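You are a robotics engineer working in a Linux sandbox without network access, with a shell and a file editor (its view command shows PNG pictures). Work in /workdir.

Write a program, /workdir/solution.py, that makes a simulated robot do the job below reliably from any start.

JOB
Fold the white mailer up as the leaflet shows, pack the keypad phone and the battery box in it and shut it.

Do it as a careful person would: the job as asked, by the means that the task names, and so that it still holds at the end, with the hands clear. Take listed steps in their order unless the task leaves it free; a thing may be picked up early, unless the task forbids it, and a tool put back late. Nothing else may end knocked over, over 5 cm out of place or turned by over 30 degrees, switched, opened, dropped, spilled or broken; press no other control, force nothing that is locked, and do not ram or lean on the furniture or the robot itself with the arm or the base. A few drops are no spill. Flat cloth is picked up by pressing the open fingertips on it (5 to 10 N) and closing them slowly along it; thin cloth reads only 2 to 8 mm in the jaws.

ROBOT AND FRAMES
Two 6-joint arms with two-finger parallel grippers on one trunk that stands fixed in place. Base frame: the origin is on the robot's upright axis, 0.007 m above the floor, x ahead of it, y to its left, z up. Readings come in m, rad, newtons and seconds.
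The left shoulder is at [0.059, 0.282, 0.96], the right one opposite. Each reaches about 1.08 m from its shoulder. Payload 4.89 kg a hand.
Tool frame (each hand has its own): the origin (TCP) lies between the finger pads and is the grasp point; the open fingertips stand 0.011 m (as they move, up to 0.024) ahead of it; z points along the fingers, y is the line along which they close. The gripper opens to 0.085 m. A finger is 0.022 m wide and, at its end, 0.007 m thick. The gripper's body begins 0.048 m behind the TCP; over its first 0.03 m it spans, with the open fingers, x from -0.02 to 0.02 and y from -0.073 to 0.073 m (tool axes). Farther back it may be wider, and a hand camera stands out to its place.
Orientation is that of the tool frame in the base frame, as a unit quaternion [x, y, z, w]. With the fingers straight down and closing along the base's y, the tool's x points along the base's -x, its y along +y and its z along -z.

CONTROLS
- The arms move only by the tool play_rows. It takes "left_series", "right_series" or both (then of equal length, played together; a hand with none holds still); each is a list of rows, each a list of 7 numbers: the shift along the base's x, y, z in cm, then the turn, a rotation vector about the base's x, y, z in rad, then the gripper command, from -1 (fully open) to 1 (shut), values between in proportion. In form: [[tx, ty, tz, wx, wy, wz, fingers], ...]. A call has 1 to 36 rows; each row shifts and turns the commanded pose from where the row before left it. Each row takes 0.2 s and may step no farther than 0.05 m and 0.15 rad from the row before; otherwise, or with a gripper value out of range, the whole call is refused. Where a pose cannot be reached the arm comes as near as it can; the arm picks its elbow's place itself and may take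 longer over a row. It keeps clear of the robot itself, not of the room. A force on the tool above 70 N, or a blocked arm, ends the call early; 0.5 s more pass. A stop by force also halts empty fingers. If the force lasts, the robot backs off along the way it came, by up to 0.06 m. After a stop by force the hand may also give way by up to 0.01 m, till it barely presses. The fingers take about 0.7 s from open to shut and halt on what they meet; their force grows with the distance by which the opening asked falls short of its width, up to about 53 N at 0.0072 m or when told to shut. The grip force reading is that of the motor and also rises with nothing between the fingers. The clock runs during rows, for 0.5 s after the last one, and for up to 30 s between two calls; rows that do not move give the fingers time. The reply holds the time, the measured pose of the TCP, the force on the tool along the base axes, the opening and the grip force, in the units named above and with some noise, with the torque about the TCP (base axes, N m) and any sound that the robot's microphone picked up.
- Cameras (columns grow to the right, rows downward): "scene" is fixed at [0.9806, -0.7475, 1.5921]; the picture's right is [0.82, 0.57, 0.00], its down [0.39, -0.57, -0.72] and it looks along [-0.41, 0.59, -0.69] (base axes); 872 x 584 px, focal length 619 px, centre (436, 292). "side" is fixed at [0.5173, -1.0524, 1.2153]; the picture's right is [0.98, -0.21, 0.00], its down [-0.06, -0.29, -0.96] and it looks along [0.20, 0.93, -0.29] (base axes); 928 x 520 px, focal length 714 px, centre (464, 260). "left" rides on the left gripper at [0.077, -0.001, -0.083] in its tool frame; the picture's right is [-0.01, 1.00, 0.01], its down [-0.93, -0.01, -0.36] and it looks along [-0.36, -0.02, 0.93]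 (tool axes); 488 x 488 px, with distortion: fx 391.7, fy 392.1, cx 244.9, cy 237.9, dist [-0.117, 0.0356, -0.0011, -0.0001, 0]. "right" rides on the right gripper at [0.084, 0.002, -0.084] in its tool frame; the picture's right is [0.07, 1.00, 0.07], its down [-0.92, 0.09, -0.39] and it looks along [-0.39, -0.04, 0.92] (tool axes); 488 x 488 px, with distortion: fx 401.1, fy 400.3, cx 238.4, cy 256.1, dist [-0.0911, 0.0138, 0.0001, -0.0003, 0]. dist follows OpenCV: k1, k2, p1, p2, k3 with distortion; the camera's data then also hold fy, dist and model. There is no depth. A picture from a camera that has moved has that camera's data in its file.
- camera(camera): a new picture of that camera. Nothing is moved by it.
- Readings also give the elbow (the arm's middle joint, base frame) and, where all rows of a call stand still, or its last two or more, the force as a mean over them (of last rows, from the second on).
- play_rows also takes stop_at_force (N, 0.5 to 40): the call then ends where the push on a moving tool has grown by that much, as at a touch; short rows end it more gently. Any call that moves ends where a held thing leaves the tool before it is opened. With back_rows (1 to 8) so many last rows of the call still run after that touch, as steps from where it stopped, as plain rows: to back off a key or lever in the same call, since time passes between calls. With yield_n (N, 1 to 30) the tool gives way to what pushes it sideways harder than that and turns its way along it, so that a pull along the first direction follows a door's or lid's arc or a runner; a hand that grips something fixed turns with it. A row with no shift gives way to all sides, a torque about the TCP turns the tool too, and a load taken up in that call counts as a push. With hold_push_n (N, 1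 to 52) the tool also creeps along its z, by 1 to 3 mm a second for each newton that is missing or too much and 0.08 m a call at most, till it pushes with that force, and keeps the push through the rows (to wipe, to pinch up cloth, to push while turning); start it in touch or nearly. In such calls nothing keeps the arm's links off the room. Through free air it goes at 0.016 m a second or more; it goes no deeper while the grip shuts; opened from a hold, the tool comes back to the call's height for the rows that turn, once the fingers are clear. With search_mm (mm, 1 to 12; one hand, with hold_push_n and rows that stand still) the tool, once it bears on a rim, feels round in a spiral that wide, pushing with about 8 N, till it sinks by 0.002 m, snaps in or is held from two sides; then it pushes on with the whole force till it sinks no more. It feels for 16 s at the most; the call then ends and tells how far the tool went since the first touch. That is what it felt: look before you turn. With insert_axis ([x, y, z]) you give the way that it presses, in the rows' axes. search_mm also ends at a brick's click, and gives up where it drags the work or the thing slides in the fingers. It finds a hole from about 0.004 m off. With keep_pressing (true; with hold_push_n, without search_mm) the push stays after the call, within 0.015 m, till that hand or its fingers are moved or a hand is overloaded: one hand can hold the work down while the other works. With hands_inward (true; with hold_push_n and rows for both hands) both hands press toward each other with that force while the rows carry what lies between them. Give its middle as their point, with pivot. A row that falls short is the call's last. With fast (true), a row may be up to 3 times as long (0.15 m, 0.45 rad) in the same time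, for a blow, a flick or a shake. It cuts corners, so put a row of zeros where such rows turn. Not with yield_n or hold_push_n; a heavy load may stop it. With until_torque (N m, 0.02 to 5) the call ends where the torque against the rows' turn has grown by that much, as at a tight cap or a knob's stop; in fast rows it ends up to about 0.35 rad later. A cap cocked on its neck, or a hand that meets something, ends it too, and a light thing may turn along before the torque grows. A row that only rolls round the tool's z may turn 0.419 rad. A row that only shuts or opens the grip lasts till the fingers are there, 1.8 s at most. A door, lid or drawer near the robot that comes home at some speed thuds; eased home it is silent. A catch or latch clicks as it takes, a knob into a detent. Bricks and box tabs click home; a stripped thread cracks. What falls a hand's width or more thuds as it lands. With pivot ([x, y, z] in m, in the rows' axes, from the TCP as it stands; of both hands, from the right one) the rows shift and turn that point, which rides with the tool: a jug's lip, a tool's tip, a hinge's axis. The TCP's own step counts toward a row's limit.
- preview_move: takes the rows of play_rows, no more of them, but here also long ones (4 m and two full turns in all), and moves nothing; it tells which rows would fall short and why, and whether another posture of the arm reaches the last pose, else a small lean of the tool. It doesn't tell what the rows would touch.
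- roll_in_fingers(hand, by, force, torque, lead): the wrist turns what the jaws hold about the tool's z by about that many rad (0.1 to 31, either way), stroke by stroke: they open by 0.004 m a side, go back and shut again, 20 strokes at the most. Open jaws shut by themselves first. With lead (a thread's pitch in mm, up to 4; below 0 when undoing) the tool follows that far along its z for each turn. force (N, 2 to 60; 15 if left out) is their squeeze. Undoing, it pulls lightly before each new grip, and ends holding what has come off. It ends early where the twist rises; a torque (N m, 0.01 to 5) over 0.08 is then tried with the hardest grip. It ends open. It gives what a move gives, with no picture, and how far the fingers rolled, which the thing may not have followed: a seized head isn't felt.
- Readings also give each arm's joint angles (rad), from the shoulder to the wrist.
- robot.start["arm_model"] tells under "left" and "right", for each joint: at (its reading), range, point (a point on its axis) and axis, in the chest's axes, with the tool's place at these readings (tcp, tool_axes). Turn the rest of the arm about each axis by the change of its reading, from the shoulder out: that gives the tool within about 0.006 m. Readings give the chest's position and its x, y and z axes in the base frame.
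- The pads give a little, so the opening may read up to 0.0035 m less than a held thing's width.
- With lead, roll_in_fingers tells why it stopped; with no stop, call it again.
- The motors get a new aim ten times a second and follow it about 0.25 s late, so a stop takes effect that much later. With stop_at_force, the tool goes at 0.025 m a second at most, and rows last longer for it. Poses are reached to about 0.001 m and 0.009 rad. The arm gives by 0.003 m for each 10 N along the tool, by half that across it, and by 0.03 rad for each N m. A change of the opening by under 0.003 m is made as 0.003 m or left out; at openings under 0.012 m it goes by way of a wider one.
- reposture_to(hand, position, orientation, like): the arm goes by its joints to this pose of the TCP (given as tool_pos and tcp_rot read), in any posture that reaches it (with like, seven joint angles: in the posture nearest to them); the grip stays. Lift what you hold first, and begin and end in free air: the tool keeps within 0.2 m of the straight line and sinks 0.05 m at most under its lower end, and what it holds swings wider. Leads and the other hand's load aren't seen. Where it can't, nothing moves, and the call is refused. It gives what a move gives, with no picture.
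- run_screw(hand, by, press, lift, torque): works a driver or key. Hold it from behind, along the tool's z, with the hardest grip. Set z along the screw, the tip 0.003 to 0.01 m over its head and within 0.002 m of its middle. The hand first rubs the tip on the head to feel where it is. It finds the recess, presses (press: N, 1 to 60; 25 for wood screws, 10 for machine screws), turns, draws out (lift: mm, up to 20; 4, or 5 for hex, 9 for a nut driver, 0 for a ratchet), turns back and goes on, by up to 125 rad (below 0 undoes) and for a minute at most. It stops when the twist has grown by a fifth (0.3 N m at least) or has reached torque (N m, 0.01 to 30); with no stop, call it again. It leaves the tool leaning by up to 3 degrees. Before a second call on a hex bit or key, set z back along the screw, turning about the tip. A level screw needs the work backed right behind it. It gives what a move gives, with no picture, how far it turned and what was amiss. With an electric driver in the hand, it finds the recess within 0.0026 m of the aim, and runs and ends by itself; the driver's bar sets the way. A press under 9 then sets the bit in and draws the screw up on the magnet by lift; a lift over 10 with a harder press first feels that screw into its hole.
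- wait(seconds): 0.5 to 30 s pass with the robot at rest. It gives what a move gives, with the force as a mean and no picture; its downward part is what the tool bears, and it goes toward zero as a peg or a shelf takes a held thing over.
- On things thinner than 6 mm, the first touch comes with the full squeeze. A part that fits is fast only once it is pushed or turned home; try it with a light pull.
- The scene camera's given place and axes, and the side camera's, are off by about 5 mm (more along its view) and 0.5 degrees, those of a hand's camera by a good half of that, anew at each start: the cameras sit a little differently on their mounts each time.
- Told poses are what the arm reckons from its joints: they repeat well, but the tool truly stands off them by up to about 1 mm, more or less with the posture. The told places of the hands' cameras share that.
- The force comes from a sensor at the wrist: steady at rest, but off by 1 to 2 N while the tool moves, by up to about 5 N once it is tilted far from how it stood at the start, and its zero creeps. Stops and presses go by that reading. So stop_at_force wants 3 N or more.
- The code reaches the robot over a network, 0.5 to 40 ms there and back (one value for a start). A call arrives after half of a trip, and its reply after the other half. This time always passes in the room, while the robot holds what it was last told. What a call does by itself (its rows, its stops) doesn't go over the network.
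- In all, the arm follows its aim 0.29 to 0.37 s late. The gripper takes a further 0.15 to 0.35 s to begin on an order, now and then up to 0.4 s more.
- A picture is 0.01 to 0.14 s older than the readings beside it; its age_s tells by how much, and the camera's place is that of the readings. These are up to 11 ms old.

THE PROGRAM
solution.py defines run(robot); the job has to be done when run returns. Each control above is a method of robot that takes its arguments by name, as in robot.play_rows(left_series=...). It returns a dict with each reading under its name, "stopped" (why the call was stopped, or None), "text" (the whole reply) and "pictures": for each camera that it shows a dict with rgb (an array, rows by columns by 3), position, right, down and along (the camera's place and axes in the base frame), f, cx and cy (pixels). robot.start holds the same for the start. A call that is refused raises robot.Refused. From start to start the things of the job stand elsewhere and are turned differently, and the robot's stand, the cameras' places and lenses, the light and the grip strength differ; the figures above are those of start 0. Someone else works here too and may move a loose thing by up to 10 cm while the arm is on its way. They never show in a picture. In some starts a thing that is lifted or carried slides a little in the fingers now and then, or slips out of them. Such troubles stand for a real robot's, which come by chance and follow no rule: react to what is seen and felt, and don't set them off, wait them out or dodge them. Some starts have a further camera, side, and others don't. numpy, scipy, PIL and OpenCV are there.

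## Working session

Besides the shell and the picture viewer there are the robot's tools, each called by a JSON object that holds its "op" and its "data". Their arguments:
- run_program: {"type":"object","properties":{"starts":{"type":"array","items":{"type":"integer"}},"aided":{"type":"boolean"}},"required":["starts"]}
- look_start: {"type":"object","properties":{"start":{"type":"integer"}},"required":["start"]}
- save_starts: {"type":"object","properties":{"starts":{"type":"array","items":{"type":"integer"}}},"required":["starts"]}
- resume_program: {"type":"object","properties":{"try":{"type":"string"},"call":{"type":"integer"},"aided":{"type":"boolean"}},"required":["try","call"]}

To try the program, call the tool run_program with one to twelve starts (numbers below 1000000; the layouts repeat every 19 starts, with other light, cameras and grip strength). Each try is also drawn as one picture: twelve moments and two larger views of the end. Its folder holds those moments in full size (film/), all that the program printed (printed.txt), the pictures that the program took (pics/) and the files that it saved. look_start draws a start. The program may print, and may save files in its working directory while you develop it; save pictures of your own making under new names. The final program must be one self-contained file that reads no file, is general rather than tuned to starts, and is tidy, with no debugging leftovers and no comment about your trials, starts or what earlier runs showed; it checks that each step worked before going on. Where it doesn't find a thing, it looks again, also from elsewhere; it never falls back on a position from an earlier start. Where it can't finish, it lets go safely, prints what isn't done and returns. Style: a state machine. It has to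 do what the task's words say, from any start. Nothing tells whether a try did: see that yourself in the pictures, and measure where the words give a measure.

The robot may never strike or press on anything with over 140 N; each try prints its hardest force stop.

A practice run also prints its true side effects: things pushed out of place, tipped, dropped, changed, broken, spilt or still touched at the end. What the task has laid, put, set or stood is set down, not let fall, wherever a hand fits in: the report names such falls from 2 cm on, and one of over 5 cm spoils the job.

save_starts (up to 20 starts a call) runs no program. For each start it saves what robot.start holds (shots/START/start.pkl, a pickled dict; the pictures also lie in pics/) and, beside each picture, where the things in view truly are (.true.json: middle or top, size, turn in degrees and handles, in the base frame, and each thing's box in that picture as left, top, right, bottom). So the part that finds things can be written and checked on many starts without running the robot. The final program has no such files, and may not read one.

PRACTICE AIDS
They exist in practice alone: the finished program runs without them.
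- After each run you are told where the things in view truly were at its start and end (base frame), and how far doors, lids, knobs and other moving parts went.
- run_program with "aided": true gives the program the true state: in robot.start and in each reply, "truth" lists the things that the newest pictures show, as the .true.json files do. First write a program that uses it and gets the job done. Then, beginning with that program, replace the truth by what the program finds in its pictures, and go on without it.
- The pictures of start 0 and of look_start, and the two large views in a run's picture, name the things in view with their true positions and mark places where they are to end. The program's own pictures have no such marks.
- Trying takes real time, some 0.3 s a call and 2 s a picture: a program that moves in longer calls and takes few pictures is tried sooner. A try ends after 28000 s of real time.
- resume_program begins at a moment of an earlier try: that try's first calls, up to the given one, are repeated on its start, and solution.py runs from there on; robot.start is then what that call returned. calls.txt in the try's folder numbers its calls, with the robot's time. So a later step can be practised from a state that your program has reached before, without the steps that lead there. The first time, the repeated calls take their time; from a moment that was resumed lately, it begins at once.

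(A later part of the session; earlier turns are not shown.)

```bash
cd /workdir && cat src/a_core.py src/b_model.py
```

```text
"""Fold a roll-end mailer, pack a phone and a battery box in it, and shut it.

Lengths are in millimetres and angles in degrees; only Rig speaks the robot's units.
"""
import contextlib
import itertools
from collections import Counter, namedtuple

import cv2
import numpy as np
from scipy import ndimage, sparse
from scipy.spatial import cKDTree
from scipy.spatial.transform import Rotation

HANDS = ("left", "right")
OTHER = {"left": "right", "right": "left"}
HAND_OF_SIDE = {-1: "left", 1: "right"}
RIGHT, BACK, LEFT, FRONT = 0.0, 90.0, 180.0, -90.0


class Trouble(Exception):
    """A step cannot be carried out."""


def sin(a):
    return np.sin(np.radians(a))


def cos(a):
    return np.cos(np.radians(a))


def bearing(v):
    return np.degrees(np.arctan2(v[1], v[0]))


def unit(a):
    return np.array([cos(a), sin(a)])


def wrap(a, period=360.0):
    return (a + period / 2) % period - period / 2


def turn_z(a):
    return np.array([[cos(a), -sin(a), 0.0], [sin(a), cos(a), 0.0], [0.0, 0.0, 1.0]])


# ---------------------------------------------------------------- poses
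# A pose is [x, y, z, heading, lean x, lean y, opening]: the point between the fingertips,
# the side on which the hand's camera stands, and the way the hand leans from upright.

class Frame:
    """A level frame on the table."""

    def __init__(self, x, y, z, yaw):
        self.origin = np.array([x, y, z], float)
        self.yaw = float(yaw)
        self.axes = turn_z(yaw)

    def to_base(self, points):
        return np.asarray(points, float) @ self.axes.T + self.origin

    def to_local(self, points):
        """The level coordinates of points."""
        return (np.asarray(points, float)[..., :2] - self.origin[:2]) @ self.axes[:2, :2]

    def pose(self, tip, heading, lean=(0, 0), opening=0):
        return np.r_[self.to_base(tip), heading + self.yaw, self.axes[:2, :2] @ lean, opening]


def tip_ahead(opening):
    return np.interp(opening, [0, 20, 40, 60, 85], [24, 23.8, 22.3, 18.8, 11])


def tool_of(pose):
    """The TCP's place and the tool's rotation at a pose."""
    swing = Rotation.from_rotvec([-pose[5], pose[4], 0], degrees=True)
    rot = swing * Rotation.from_euler("xz", [180, pose[3]], degrees=True)
    return pose[:3] - rot.apply([0, 0, tip_ahead(pose[6])]), rot


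def pose_of(tcp, rot, opening):
    up = rot.apply([0, 0, -1])
    lean = unit(bearing(up)) * np.degrees(np.arctan2(np.hypot(*up[:2]), up[2]))
    swing = Rotation.from_rotvec([-lean[1], lean[0], 0], degrees=True)
    heading = bearing((swing.inv() * rot).apply([1, 0, 0]))
    return np.r_[tcp - up * tip_ahead(opening), heading, lean, opening]


def shifted(pose, by=(0, 0, 0), back=0.0, z=None, opening=None):
    """A pose moved in the base frame, drawn back along the fingers, or given a new height or opening."""
    pose = pose.copy()
    pose[:3] += np.asarray(by) + tool_of(pose)[1].apply([0, 0, -back])
    if z is not None:
        pose[2] = z
    if opening is not None:
        pose[6] = opening
    return pose


def sole(pose):
    """How far the lowest point of the fingertips lies below the point between them."""
    x, y, z = np.abs(tool_of(pose)[1].as_matrix()[2])
    return 8 * x + (pose[6] / 2 + 5) * y + 3 * (np.hypot(x, z) - z)


# ---------------------------------------------------------------- robot

class Rig:
    """Moves the hands through poses and takes pictures."""

    ROW_TIME, ROWS_PER_CALL, ROW_SHIFT, ROW_TURN = 0.2, 36, 48.0, 0.145

    def __init__(self, robot):
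        self.robot = robot
        self.reading = robot.start
        self.aim = {}
        self.clicks = 0
        self.top_speed = 140.0
        self.cameras = {name: Camera() for name in robot.start["pictures"]}
        chest = np.array(robot.start["chest position"])
        self.arm_base = {hand: 1000 * (chest + robot.start["arm_model"][hand]["point"][0])[:2]
                         for hand in HANDS}
        self.shoulder_height = 1000 * chest[2]
        for hand in HANDS:
            self.resync(hand, self.opening(hand))

    def take(self, reading):
        """Note a reply; once a hand has bumped into something, both go more slowly."""
        self.reading = reading
        self.clicks += reading["text"].count("click")
        if "passed its limit" in str(reading["stopped"]):
            self.top_speed = 70.0

    def opening(self, hand):
        return 1000 * self.reading[hand + "_width"]

    def squeeze(self, hand):
        """The grip's force; none where the fingers have reached the opening asked."""
        return self.reading[hand + "_grasp_force"] * (self.opening(hand) > self.aim[hand][6])

    def force(self, hand):
        return np.array(self.reading[hand + "_wrist_force"])

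    def pose(self, hand, opening=None):
        """The measured pose of a hand."""
        return self.unwound(hand, pose_of(1000 * np.array(self.reading[hand + "_tool_pos"]),
                                          Rotation.from_quat(self.reading[hand + "_tcp_rot"]),
                                          self.opening(hand) if opening is None else opening))

    def resync(self, hand, opening):
        self.aim[hand] = self.pose(hand, opening)

    def easy_heading(self, hand, point):
        """The heading that leaves the wrist in the middle of its range."""
        out = point[:2] - self.arm_base[hand]
        offset = np.degrees(np.arcsin(min(1.0, 133 / np.hypot(*out))))
        return bearing(out) + 180 + (offset if hand == "left" else -offset)

    def unwound(self, hand, pose):
        easy = self.easy_heading(hand, pose)
        return np.r_[pose[:3], easy + wrap(pose[3] - easy), pose[4:]]

    def stretch(self, hand, pose):
        """The share of its full length that the arm needs for a pose."""
        tcp, rot = tool_of(pose)
        up = rot.apply([0, 0, -1])
        wrist = tcp + 242 * up
        out = unit(self.easy_heading(hand, wrist) - 180)
        pitch = bearing([up[2], up[:2] @ out])
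        return np.hypot((wrist[:2] - self.arm_base[hand]) @ out - 100 * cos(pitch),
                        wrist[2] - self.shoulder_height + 100 * sin(pitch)) / 817

    def within_reach(self, hand, pose):
        """The pose, leant toward the arm's base or away from it as far as is needed to reach it."""
        pose = pose.copy()
        for _ in range(90):
            stretch = self.stretch(hand, pose)
            if 0.225 < stretch < 0.98:
                break
            pose[4:6] += 0.5 * np.sign(stretch - 0.5) * unit(self.easy_heading(hand, pose))
        return pose

    def track(self, hand, poses, speed):
        """One pose for each row of the way from the present aim through the given poses."""
        track = [self.aim[hand]]
        for goal in poses:
            start, goal = track[-1], self.unwound(hand, self.within_reach(hand, goal))
            count = max(1, int(np.ceil(np.linalg.norm(goal[:3] - start[:3]) / (speed * self.ROW_TIME))))
            while True:
                leg = np.linspace(start, goal, count + 1)
                rows = np.array(self.rows(leg))
                excess = max(10 * np.linalg.norm(rows[:, :3], axis=1).max() / self.ROW_SHIFT,
                             np.linalg.norm(rows[:, 3:6], axis=1).max() / self.ROW_TURN)
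                if excess <= 1:
                    break
                count = int(np.ceil(count * excess))
            track += list(leg[1:])
        return track

    @staticmethod
    def rows(track):
        tools = [tool_of(pose) for pose in track]
        return [np.r_[(p1 - p0) / 10, (r1 * r0.inv()).as_rotvec(), np.clip(1 - pose[6] / 42.5, -1, 1)].tolist()
                for (p0, r0), (p1, r1), pose in zip(tools, tools[1:], track[1:])]

    @staticmethod
    def nearest_on(track, pose):
        fine = np.vstack([np.linspace(a, b, 30) for a, b in zip(track, track[1:])])
        return fine[np.linalg.norm(fine[:, :6] - pose[:6], axis=1).argmin()]

    def trim(self, hand):
        """In free air, let the reckoned aim drift toward where the hand is measured to be."""
        self.aim[hand] = 0.85 * self.aim[hand] + 0.15 * self.pose(hand, self.aim[hand][6])

    def move(self, hand, *poses, **options):
        return self.move_hands({hand: poses}, **options)

    def move_hands(self, ways, speed=np.inf, still=0, **options):
        """Play the hands' ways together; True if they were followed to the end."""
        tracks = {hand: self.track(hand, poses, min(speed, self.top_speed)) for hand, poses in ways.items()}
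        length = max(map(len, tracks.values())) + still
        for track in tracks.values():
            track += [track[-1]] * (length - len(track))
        for first in range(0, length - 1, self.ROWS_PER_CALL):
            parts = {hand: track[first:first + self.ROWS_PER_CALL + 1] for hand, track in tracks.items()}
            series = {hand + "_series": self.rows(part) for hand, part in parts.items()}
            self.take(self.robot.play_rows(**series, **options))
            cut_short = self.reading["stopped"] or "out of reach" in self.reading["text"]
            for hand, part in parts.items():
                self.aim[hand] = part[-1]
                if "on the row's line" in self.reading["text"]:
                    self.aim[hand] = self.nearest_on(part, self.pose(hand, part[-1][6]))
                elif cut_short:
                    self.resync(hand, part[-1][6])
            if cut_short:
                for hand in set(HANDS) - set(ways):
                    if self.reading["stopped"]:
                        self.resync(hand, self.aim[hand][6])
                return False
        return True

    def wait(self, seconds):
        self.take(self.robot.wait(seconds=seconds))

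    def look(self, camera):
        return View(self.cameras[camera], self.robot.camera(camera=camera)["pictures"][camera])


# ---------------------------------------------------------------- the mailer
# Its frame: the origin under the middle of the floor panel, y toward the lid, z up.

CARD = 3.0
WALL_Y, WALL_H, EAR_X, EAR_L = 54.0, 59.0, 90.0, 50.0
SIDE_X, TOP_W, INNER_H = 93.3, 6.7, 57.5
LID_L, WING_X, WING_L, FLAP_L = 104.6, 82.0, 50.5, 53.4
SIDE_END = SIDE_X + WALL_H + TOP_W + INNER_H
FLAP_END = WALL_Y + WALL_H + LID_L + FLAP_L
RIM_Z = WALL_H + CARD / 2


class Panel:
    """A panel of the flat blank: where it hinges on its parent, and its runs of cut edge.

    Its rim is sampled all round; between the runs lie creases and slits.
    """

    def __init__(self, parent, hinge, cuts):
        self.parent = parent
        self.hinge = np.r_[hinge, CARD / 2]
        self.axis = np.r_[unit(bearing(hinge) - 90), 0]
        outline = np.vstack(cuts).astype(float)
        sense = np.sign(cv2.contourArea(outline.astype(np.float32), True))
        is_cut = [k + 1 < len(run) for run in cuts for k in range(len(run))]
        samples = []
        for a, b, cut in zip(outline, np.roll(outline, -1, 0), is_cut):
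            count, way = int(round(np.hypot(*(b - a)) / (4 if cut else 8))), bearing(sense * (b - a))
            samples += [(a + (b - a) * (k + 0.5) / count + (not cut) * 0.8 * unit(way - 90), unit(way), cut)
                        for k in range(count)]
        self.points, self.tangents, self.cut = map(np.array, zip(*samples))
        self.corner = outline.min(0) - 2
        self.mask = np.zeros((np.ptp(outline, axis=0)[::-1] + 5).astype(int), np.uint8)
        cv2.fillPoly(self.mask, [np.round(outline - self.corner).astype(np.int32)], 1)

    def covers(self, points):
        cells = np.clip(np.round(points - self.corner), 0, np.array(self.mask.shape[::-1]) - 1).astype(int)
        return self.mask[cells[:, 1], cells[:, 0]] > 0


def cut_blank():
    def mirrored(run, sx, sy=1):
        return [(sx * x, sy * y) for x, y in run]

    def both_halves(run):
        return run + mirrored(run, -1)[::-1]

    notch = [(11 * cos(a), 11 * sin(a) - 113) for a in (0, 25, 50, 77)]
    flap_corner = [(56 + 22 * cos(a), 249 + 22 * sin(a)) for a in (0, 22, 45, 68, 90)]
    wing = [(83, 116), (90, 117), (100, 122), (110, 129), (120, 140), (127, 151), (132.5, 160), (132.5, 194),
            (83, 212)]
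    panels = {
        "floor": Panel(None, (0, WALL_Y), [[p] for p in both_halves([(SIDE_X, -WALL_Y), (SIDE_X, WALL_Y)])]),
        "front": Panel("floor", (0, -WALL_Y), [[(90, -54)], both_halves([(90, -113)] + notch), [(-90, -54)]]),
        "back": Panel("floor", (0, WALL_Y), [[p] for p in both_halves([(90, 54), (90, 113)])]),
        "lid": Panel("back", (0, 113), [[p] for p in both_halves([(82.5, 113), (82.5, 217.6)])]),
        "flap": Panel("lid", (0, 217.6), [both_halves([(78, 217.6)] + flap_corner)]),
    }
    ear = [(90, 57), (136, 57), (140, 61), (140, 96), (115, 109.5), (90, 111.3)]
    for side in (-1, 1):
        for wall, sy in (("front", -1), ("back", 1)):
            run = mirrored(ear, side, sy)
            panels[wall + " ear", side] = Panel(wall, (side * EAR_X, 0), [run[:1], run[1:]])
        outer = [[(SIDE_X, -55.5)], [(140, -55.5), (152.3, -55.5)], [(152.3, 55.5), (140, 55.5)], [(SIDE_X, 55.5)]]
        top = [[(152.3, -51.5), (159, -51.5)], [(159, 51.5), (152.3, 51.5)]]
        inner = [[(159, -51.5), (SIDE_END, -48.7), (SIDE_END, -41)], [(SIDE_END, -16), (SIDE_END, 16)],
                 [(SIDE_END, 41), (SIDE_END, 48.7), (159, 51.5)]]
        panels["outer", side] = Panel("floor", (side * SIDE_X, 0), [mirrored(r, side) for r in outer])
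        panels["top", side] = Panel(("outer", side), (side * 152.3, 0), [mirrored(r, side) for r in top])
        panels["inner", side] = Panel(("top", side), (side * 159, 0), [mirrored(r, side) for r in inner])
        panels["wing", side] = Panel("lid", (side * WING_X, 0), [mirrored(wing, side)])
    return panels


PANELS = cut_blank()
RIM_PANELS = [name for name, panel in PANELS.items() for _ in panel.points]
RIM_IS_CUT = np.concatenate([panel.cut for panel in PANELS.values()])
OUTLINE = np.vstack([panel.points for panel in PANELS.values()])[RIM_IS_CUT]
OUTLINE_NORMALS = np.vstack([panel.tangents for panel in PANELS.values()])[RIM_IS_CUT] @ [[0, -1], [1, 0]]


def folded(name, angle):
    """The angles of a fold and of those that go with it: a side wall's three creases bend together."""
    if name[0] != "outer":
        return {name: angle}
    return {name: angle, **{(panel, name[1]): np.interp(angle, [0, 52, 80], [0, sprung, 90])
                            for panel, sprung in (("top", 33), ("inner", 70))}}


def fold_panels(frame, folds):
    """For each panel, the rotation and shift that take its flat coordinates to the base frame."""
    placed = {None: (frame.axes, frame.origin)}
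    for name, panel in PANELS.items():
        rot, shift = placed[panel.parent]
        bend = cv2.Rodrigues(panel.axis * np.radians(folds.get(name, 0.0)))[0]
        placed[name] = rot @ bend, shift + rot @ (panel.hinge - bend @ panel.hinge)
    return placed


def rim_seen_from(eye, frame, folds):
    """Points on the rims of the faces turned to the eye, and tangents that keep the card on their left."""
    placed = fold_panels(frame, folds)
    points, tangents = [], []
    for name, panel in PANELS.items():
        rot, shift = placed[name]
        inside = (eye - shift) @ rot[:, 2] > CARD / 2
        points.append(panel.points @ rot[:, :2].T + shift + inside * CARD * rot[:, 2])
        tangents.append(panel.tangents @ rot[:, :2].T * (1 if inside else -1))
    return np.vstack(points), np.vstack(tangents)


def in_sight(eye, frame, folds, doubtful=()):
    """Which rim points show: those that no panel hides and, unless they are cut edge, no panel backs.

    Panels that hang on a doubtful fold are left out.
    """
    def sure(name):
        return name is None or name not in doubtful and sure(PANELS[name].parent)

    points, tangents = rim_seen_from(eye, frame, folds)
    outward = np.cross(points - eye, tangents)
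    probes = points + ~RIM_IS_CUT[:, None] * 5 * outward / np.linalg.norm(outward, axis=1, keepdims=True)
    sure_panels = set(filter(sure, PANELS))
    clear = np.array([name in sure_panels for name in RIM_PANELS])
    for name, (rot, shift) in fold_panels(frame, folds).items():
        if name in sure_panels:
            local, local_eye = (probes - shift) @ rot, (eye - shift) @ rot
            share = (CARD / 2 - local[:, 2]) / (local_eye[2] - local[:, 2] + 1e-9)
            hits = local + share[:, None] * (local_eye - local)
            clear &= ~(((share > 0) | ~RIM_IS_CUT) & (share < 1) & PANELS[name].covers(hits[:, :2]))
    return clear
```

```bash
cd /workdir && cat src/c_vision.py src/d_table.py
```

```text
# ---------------------------------------------------------------- pictures

EDGE_SECTOR = 15


def tint(colours):
    """Hue-like coordinates that change little with the light."""
    logs = np.log(colours + 8)
    return np.stack([logs[..., 0] - logs[..., 1], logs[..., 1] - logs[..., 2]], -1)


class Camera:
    """What is learnt of a camera: how it sits off its told place, and the colours it gives to table and card."""

    def __init__(self):
        self.mount = np.zeros(6)
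        self.top = self.card = None

    def is_bare(self, colours):
        """Which colours are those of the table's top."""
        apart = np.linalg.norm(tint(self.card) - tint(self.top))
        like = np.linalg.norm(tint(colours) - tint(self.top), axis=-1) < 0.42 * apart
        return like & (colours[..., 0] > 0.35 * self.top[0])


class View:
    """A picture with its camera."""

    def __init__(self, camera, picture):
        self.camera = camera
        self.told_eye = 1000 * np.array(picture["position"], float)
        told_axes = np.array([picture[key] for key in ("right", "down", "along")]).T
        self.told_axes = Rotation.from_matrix(told_axes).as_matrix()
        self.focal = np.array([picture["f"], picture.get("fy", picture["f"])])
        self.centre = np.array([picture["cx"], picture["cy"]]) - 0.5
        self.distortion = picture.get("dist", np.zeros(5))
        self.rgb = np.asarray(picture["rgb"], np.float32)
        self.smooth = cv2.GaussianBlur(self.rgb, (0, 0), 0.7)

    @property
    def eye(self):
        return self.told_eye + self.told_axes @ self.camera.mount[:3]

    def project(self, points):
        local = (points - self.eye) @ self.told_axes @ cv2.Rodrigues(np.radians(self.camera.mount[3:]))[0]
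        x, y = np.moveaxis(np.clip(local[..., :2] / np.maximum(local[..., 2:], 1.0), -4, 4), -1, 0)
        k1, k2, p1, p2, k3 = self.distortion
        r2 = np.minimum(x * x + y * y, 1.5)
        gain = 1 + r2 * (k1 + r2 * (k2 + r2 * k3))
        bent = [x * gain + 2 * p1 * x * y + p2 * (r2 + 2 * x * x), y * gain + p1 * (r2 + 2 * y * y) + 2 * p2 * x * y]
        return np.stack(bent, -1) * self.focal + self.centre

    def scale(self, point):
        """Pixels to the millimetre at a point."""
        return self.focal[0] / np.linalg.norm(point - self.eye)

    def shows(self, pixels, margin=1):
        return np.all((pixels > margin) & (pixels < np.array(self.rgb.shape[1::-1]) - 1 - margin), -1)

    def colours(self, pixels):
        return cv2.remap(self.smooth, pixels.astype(np.float32), None, cv2.INTER_LINEAR,
                         borderMode=cv2.BORDER_REPLICATE)

    def learn_colours(self, blank):
        """Take the colours of table and card from either side of the flat blank's outline."""
        for key, offset in (("top", 14), ("card", -10)):
            pixels = self.project(blank.to_base(np.c_[OUTLINE + offset * OUTLINE_NORMALS, np.zeros(len(OUTLINE))]))
            setattr(self.camera, key, np.median(self.colours(pixels[None, self.shows(pixels)])[0], 0))

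    def edge_votes(self, point, tolerance):
        """For each direction and pixel: how much the picture speaks for or against a rim of the card there.

        The tolerance is a length at the given point. Card is the brighter side of a rim, unless more card lies behind
        it. Bare table speaks strongly against a rim, and where the black hands hide the work there is no vote.
        """
        def grown(mask, size):
            return cv2.dilate(np.float32(mask), np.ones((size, size)))

        size = 2 * int(round(tolerance * self.scale(point) - 0.5)) + 1
        palest, brightest = (extreme(self.smooth / self.camera.card, 2) for extreme in (np.min, np.max))
        white = np.percentile(palest, 97)
        bare = self.camera.is_bare(self.smooth)
        seen = 1 - grown(1 - grown(bare | (brightest > 0.27 * white), 5), 11)
        down, right = np.gradient(cv2.GaussianBlur(np.log(self.smooth[..., 2] + 30), (0, 0), 0.7))
        strength = np.clip(np.hypot(right, down) / 0.025 - 0.6, 0, 1) * seen
        strength *= grown((palest > 0.35 * white) & (palest > 0.7 * brightest) & ~bare, 5)
        rising = np.array([strength * (np.abs(wrap(bearing((right, down)) - direction)) < 24)
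                           for direction in range(0, 360, EDGE_SECTOR)])
        amid_table = 1 - grown(~bare, size + 2 * int(self.scale(point)) + 4)
        falling = 0.8 * np.roll(rising, len(rising) // 2, 0) * (1 - grown(amid_table, size + 12))
        return (np.array([grown(layer, size) for layer in np.maximum(rising, falling)]) - 0.3 - amid_table) * seen


class Chart:
    """A level grid over the work area; rows run along y and columns along x."""

    def __init__(self, low, high, z, cell):
        self.low, self.z, self.cell = np.array(low, float), z, cell
        self.size = ((high - self.low) // cell).astype(int)

    @property
    def points(self):
        x, y = np.meshgrid(*(low + self.cell * np.arange(size) for low, size in zip(self.low, self.size)))
        return np.stack([x, y, np.full(x.shape, self.z)], -1)

    def draw(self, view):
        """The view's colours on the grid, and where it has any."""
        pixels = view.project(self.points)
        return view.colours(pixels), view.shows(pixels)

    def cells(self, points):
        """Row and column indices of points."""
        cells = np.round((np.asarray(points)[..., :2] - self.low) / self.cell)
        cells = np.clip(cells, 0, self.size - 1).astype(int)
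        return cells[..., 1], cells[..., 0]


WORK_AREA = (80, -1000), (1360, 1048)


def search_blank(view, z):
    """The place at height z where the picture's bright outline is most like the flat blank's."""
    chart = Chart(*WORK_AREA, z, 8)
    colours, seen = chart.draw(view)
    blue = cv2.GaussianBlur(np.log(colours[..., 2] + 30), (0, 0), 0.8)
    slope = np.stack(np.gradient(blue)[::-1]) * ndimage.binary_erosion(seen, iterations=2)
    spectrum = np.fft.rfft2(slope / (np.hypot(*slope) + 0.04))
    best = -np.inf, None
    for yaw in range(0, 360, 4):
        turn = turn_z(yaw)[:2, :2]
        columns, rows = np.round(OUTLINE @ turn.T / chart.cell).astype(int).T
        stencil = np.zeros(slope.shape)
        for axis in (0, 1):
            np.add.at(stencil[axis], (rows, columns), -OUTLINE_NORMALS @ turn[axis])
        match = np.fft.irfft2((spectrum * np.conj(np.fft.rfft2(stencil))).sum(0), blue.shape) / len(OUTLINE)
        if match.max() > best[0]:
            best = match.max(), Frame(*chart.points[np.unravel_index(match.argmax(), match.shape)], yaw)
    return best


def rim_contrast(view, frame, folds, reach, doubtful):
    """For the rim points in sight: how sharply white gives way to brown or dark at each step across the rim."""
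    points, tangents = rim_seen_from(view.eye, frame, folds)
    pixels = view.project(points)
    along = view.project(points + tangents) - pixels
    inward = np.c_[along[:, 1], -along[:, 0]] / (np.hypot(*along.T)[:, None] + 1e-9)
    index = np.flatnonzero(view.shows(pixels, 3) & in_sight(view.eye, frame, folds, doubtful))
    half = max(3, int(2 * reach * view.scale(frame.origin)))
    steps = np.arange(-half - 2, half + 3) / 2
    contrast = np.zeros((0, len(steps) - 4))
    if len(index):
        colours = view.colours(pixels[index, None] + steps[:, None] * inward[index, None])
        outer, inner = colours[:, :-4] + 10, colours[:, 4:] + 10
        brighter = (inner[..., 2] - outer[..., 2]) / (colours[..., 2].max(1, keepdims=True) + 10)
        contrast = np.maximum(brighter, 0)
    return index, pixels[index], inward[index], steps[2:-2], contrast


def match_rim(view, frame, folds, reach, doubtful):
    """Where the picture shows each rim point's edge: indices, pixels, normals and the count in sight."""
    index, pixels, inward, steps, contrast = rim_contrast(view, frame, folds, reach, doubtful)
    rows = np.arange(len(index))
    peaks = (contrast[:, 1:-1] >= contrast[:, :-2]) & (contrast[:, 1:-1] > contrast[:, 2:])
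    merit = peaks * np.minimum(contrast[:, 1:-1], 0.25) * (1 - 0.5 * (steps[1:-1] / steps[-1]) ** 2)
    at = merit.argmax(1) + 1
    before, peak, after = (contrast[rows, at + k] for k in (-1, 0, 1))
    offset = steps[at] + 0.25 * (after - before) / np.maximum(2 * peak - before - after, 1e-6)
    found = merit.max(1) > 0.07
    return index[found], (pixels + offset[:, None] * inward)[found], inward[found], len(index)


MOUNT_DOUBT = np.array([4.0, 4.0, 4.0, 0.4, 0.4, 0.4])


def fit_mailer(views, frame, folds, free=(), reaches=(8, 4, 2, 2), height=False, cameras=(), doubtful=()):
    """Fit the mailer's place, the free folds and the given cameras' mounts to the rims in the views.

    Returns the frame, the folds and the share of the rim in sight that the pictures bear out.
    """
    mounts = [camera.mount for camera in cameras]

    def unpack(values):
        for k, mount in enumerate(mounts):
            mount[:] = values[4 + len(free) + 6 * k:][:6]
        return Frame(*values[:4]), {**folds, **dict(zip(free, values[4:]))}

    def misfit(values, matches):
        state = unpack(values)
        return np.concatenate([((view.project(rim_seen_from(view.eye, *state)[0][index]) - pixels) * inward).sum(1)
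                               for view, (index, pixels, inward, _) in zip(views, matches)])

    values = np.r_[frame.origin, frame.yaw, [folds[name] for name in free], np.ravel(mounts)]
    prior = np.r_[values[:4 + len(free)], np.zeros(6 * len(mounts))]
    doubt = np.r_[20, 20, 30 if height else 1e-3, 10, [15] * len(free), np.tile(MOUNT_DOUBT, len(mounts))]
    for reach in reaches:
        matches = [match_rim(view, *unpack(values), reach, doubtful) for view in views]
        errors = misfit(values, matches)
        slopes = np.stack([misfit(values + 0.01 * step, matches) - errors for step in np.eye(len(values))], 1) / 0.01
        change = np.zeros(len(values))
        for tolerance in np.geomspace(reach, 0.6, 8):
            weights = 0.5 / (1 + ((errors + slopes @ change) / tolerance) ** 2) ** 2
            change = -np.linalg.solve((slopes.T * weights) @ slopes + np.diag(doubt ** -2.0),
                                      (slopes.T * weights) @ errors + (values - prior) / doubt ** 2)
        values = values + change
    support = np.sum(np.abs(misfit(values, matches)) < 1.2) / max(60, sum(match[3] for match in matches))
    return *unpack(values), support


def find_blank(view, heights):
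    """The flat blank's frame in one view, and the share of its rim that is borne out."""
    guess = max((search_blank(view, z) for z in heights), key=lambda found: found[0])[1]
    frame, _, support = fit_mailer([view], guess, {}, reaches=(16, 10, 6, 3, 3), height=True)
    return frame, support


def rim_vote(view, votes, points, tangents):
    """A view's vote on each rim point; the closer the view, the more it counts."""
    pixels = view.project(points)
    along = np.moveaxis(view.project(points + tangents) - pixels, -1, 0)
    sectors = np.round((bearing(along) - 90) / EDGE_SECTOR).astype(int) % len(votes)
    shown = view.shows(pixels)
    columns, rows = np.moveaxis(np.round(pixels).astype(int), -1, 0) * shown
    weights = np.minimum(view.focal[0] / np.linalg.norm(points - view.eye, axis=-1), 1.2)
    return votes[sectors, rows, columns] * shown * weights


def poll(ballots, frame, folds, doubtful=()):
    """The sums of the votes for and against a state of the mailer, for each view with its edge votes."""
    sums = []
    for view, votes in ballots.items():
        used = in_sight(view.eye, frame, folds, doubtful)
        cast = rim_vote(view, votes, *(part[used] for part in rim_seen_from(view.eye, frame, folds)))
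        sums.append((cast[cast > 0].sum(), cast[cast < 0].sum()))
    return np.array(sums)


def agreement(sums):
    """The share of the votes that are in favour, leaving out the worst view, which an arm may block."""
    ayes, noes = (sums.sum(0) - np.vstack([sums, (0, 0)])).T
    return np.max(ayes / np.maximum(ayes - noes, 80))


def scan_folds(ballots, frame, folds, free):
    """Try the free folds through their whole range, parents first, and keep the angles with most votes."""
    folds = dict(folds)
    for k, name in enumerate(free):
        def merit(angle):
            votes = poll(ballots, frame, {**folds, **folded(name, angle)}, free[k + 1:])
            return votes.sum() - 0.05 * abs(angle - folds[name])

        ranges = {"back": (-4, 100, 1.5), "lid": (-40, 93, 1.5)}
        folds.update(folded(name, max(np.arange(*ranges.get(name, (-20, 115, 2.0))), key=merit)))
    return folds


def search_place(views, frame, folds, doubtful):
    """The place within a hand's length of the frame for which the sure panels get most votes."""
    steps = np.arange(-130, 131, 10)
    shifts = np.stack(np.meshgrid(steps, steps, 0), -1).reshape(-1, 1, 3)
    frames = [Frame(*frame.origin, frame.yaw + turn) for turn in range(-40, 41, 4)]
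    total = np.zeros((len(frames), len(shifts)))
    for view in views:
        votes = view.edge_votes(frame.origin, 6)
        for tally, turned in zip(total, frames):
            used = np.flatnonzero(in_sight(view.eye, turned, folds, doubtful))[::2]
            points, tangents = rim_seen_from(view.eye, turned, folds)
            tally += rim_vote(view, votes, points[used] + shifts, tangents[used]).sum(1)
    turn, shift = np.unravel_index(total.argmax(), total.shape)
    return Frame(*(frame.origin + shifts[shift, 0]), frames[turn].yaw)


def follow_mailer(views, frame, folds, free):
    """Find the mailer, where it was or nearby, and its free folds; also gives how well the pictures agree.

    If the floor is free, the blank may have tipped over onto its lid.
    """
    ballots = {view: view.edge_votes(frame.origin, 1.5) for view in views}
    free = [name for name in PANELS if name in free]
    scanned = [name for name in free if name != "floor"]

    def settle(place, angles):
        place = fit_mailer(views, place, angles, reaches=(10, 5, 2), doubtful=scanned)[0]
        place, angles, _ = fit_mailer(views, place, scan_folds(ballots, place, angles, scanned), free, reaches=(4, 2, 2))
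        return place, angles, agreement(poll(ballots, place, angles))

    found = [settle(frame, folds)]
    if found[0][2] < 0.85:
        tipped = [{**folds, "floor": -tilt, "back": tilt} for tilt in (13, 27) if "floor" in free]
        found += [settle(search_place(views, frame, guess, scanned), guess) for guess in ({**folds, "floor": 0}, *tipped)]
    return max(found, key=lambda result: result[2])


# ---------------------------------------------------------------- the table and what lies on it

class Table:
    """The top round the flat blank. Its near edge and its ends are frames with y pointing over the top."""

    def __init__(self, views, blank):
        self.chart = chart = Chart(*WORK_AREA, blank.origin[2], 3)
        local = blank.to_local(chart.points).reshape(-1, 2)
        card = np.any([panel.covers(local) for panel in PANELS.values()], 0).reshape(chart.points.shape[:2])
        card = ndimage.binary_dilation(card, iterations=4)
        layers = []
        for view in views:
            colours, seen = chart.draw(view)
            logs = cv2.GaussianBlur(np.log(colours + 8), (0, 0), 0.8)
            layers.append((logs, seen & ~card, seen & view.camera.is_bare(colours)))
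        middle = blank.to_base((0, WALL_Y, 0))
        edge = self.best_border(layers, middle, np.arange(-80, 80, 0.5), np.arange(20, 400, 3.0), 450)[1]
        ends = [self.best_border(layers, edge.to_base((0, 200, 0)), edge.yaw + turn + np.arange(-1, 1.1, 0.5),
                                 np.arange(100, 750, 3.0), 200) for turn in (0, 180)]
        self.edges = [edge] + [end for clarity, end in ends if clarity > 0.25]
        bare = ndimage.binary_closing(np.any([top for _, _, top in layers], 0) | card, iterations=3)
        depth = self.depth(chart.points)
        self.room = chart.cell * ndimage.distance_transform_edt(
            ndimage.binary_fill_holes((bare | (depth < 15)) & (depth > -280)))

    def best_border(self, layers, point, normals, depths, half_length):
        """The straight line, at one of the depths short of the point, along which the top most clearly ends."""
        best = -1.0, None
        for normal in normals:
            feet = point[:2] - depths[:, None] * unit(normal)
            line = feet[:, None] + np.arange(-half_length, half_length, 6)[:, None] * unit(normal - 90)
            near, far, farther = (self.chart.cells(line + by * unit(normal)) for by in (-4, 4, 10))
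            total, count = 0, 0
            for logs, seen, top in layers:
                step = np.linalg.norm(logs[far] - logs[near], axis=-1)
                total = total + step / (step + 0.4) * (seen[near] & seen[far] & top[farther])
                count = count + seen[near]
            score = total.sum(1) / (count.sum(1) + half_length / 6)
            if score.max() > best[0]:
                best = score.max(), Frame(*feet[score.argmax()], point[2], normal - 90)
        return best

    def depth(self, points):
        """How far points lie within the edges."""
        return np.min([edge.to_local(points)[..., 1] for edge in self.edges], 0)

    def room_at(self, points):
        """How far points are from what stands at the back of the top."""
        return self.room[self.chart.cells(points)]


class Item:
    """A thing to pack: its frame stands on the table under its middle, with x along its length."""

    HEIGHT = 17.0

    def __init__(self, frame, length, width):
        self.frame, self.length, self.width = frame, length, width

    def distance(self, points):
        """How far points lie outside its footprint."""
        beyond = np.abs(self.frame.to_local(points)) - (self.length / 2, self.width / 2)
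        return np.linalg.norm(np.maximum(beyond, 0), axis=-1)


ITEM_LENGTHS = {"phone": (88, 140), "battery box": (66, 110)}
ITEM_WIDTHS = (32, 72)


def has_colour_of(name, colours):
    red, green, blue = np.moveaxis(colours + 8, -1, 0)
    if name == "phone":
        return (blue > 1.2 * red) & (blue > 1.1 * green) & (red < 110)
    return (green > 1.3 * red) & (green > 1.1 * blue)


def find_item(view, name, z, table):
    """The named thing lying on the table at height z, or None."""
    chart = Chart(*WORK_AREA, z + Item.HEIGHT / 2, 1.5)
    colours, seen = chart.draw(view)
    coloured = has_colour_of(name, colours) & seen
    if name == "phone":
        dark = colours[..., 0] < 0.4 * np.percentile(view.rgb[..., 0], 75)
        coloured = ndimage.binary_dilation(ndimage.binary_opening(coloured), iterations=8, mask=coloured | dark & seen)
    coloured = cv2.morphologyEx(np.uint8(coloured), cv2.MORPH_CLOSE, np.ones((7, 7)))
    best = 0.75, None
    for contour in cv2.findContours(coloured, cv2.RETR_EXTERNAL, cv2.CHAIN_APPROX_SIMPLE)[0]:
        centre, cells, angle = rect = cv2.minAreaRect(contour)
        frame = Frame(*(chart.low + chart.cell * np.array(centre)), z, angle + 90 * (cells[1] > cells[0]))
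        slant = np.abs(frame.to_local(view.eye)) / (view.eye[2] - z)
        length, width = chart.cell * (np.sort(cells)[::-1] + 1) - 0.8 * Item.HEIGHT * slant
        corners = np.c_[chart.low + chart.cell * cv2.boxPoints(rect), [chart.z] * 4]
        sized = ITEM_LENGTHS[name][0] < length < ITEM_LENGTHS[name][1] and ITEM_WIDTHS[0] < width < ITEM_WIDTHS[1]
        on_table = min(table.depth(frame.origin), table.room_at(frame.origin)) > 0
        if sized and on_table and view.shows(view.project(corners), 4).all():
            squareness = cv2.contourArea(cv2.convexHull(contour)) / np.prod(cells)
            if squareness > best[0]:
                best = squareness, Item(frame, length, width)
    return best[1]


def seen_on(view, name, frame, xs, ys, z):
    """Where the named thing shows on a level grid in a frame."""
    pixels = view.project(frame.to_base(np.stack(np.meshgrid(xs, ys, z), -1)[:, :, 0]))
    return has_colour_of(name, view.colours(pixels)) & view.shows(pixels)


def reach_of(view, name, frame):
    """How far the named thing reaches along the x of a frame on which it lies."""
    widths = [seen_on(view, name, frame, np.arange(110), np.arange(-28, 29), z).sum(0) for z in (1, Item.HEIGHT - 1)]
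    return min(max(np.flatnonzero(width > 12), default=0) for width in widths)


def lies_inside(view, name, box):
    """Whether the named thing shows through the opening of the folded box."""
    return seen_on(view, name, box, np.arange(-78, 79), np.arange(-46, 47), RIM_Z).sum() > 400
```

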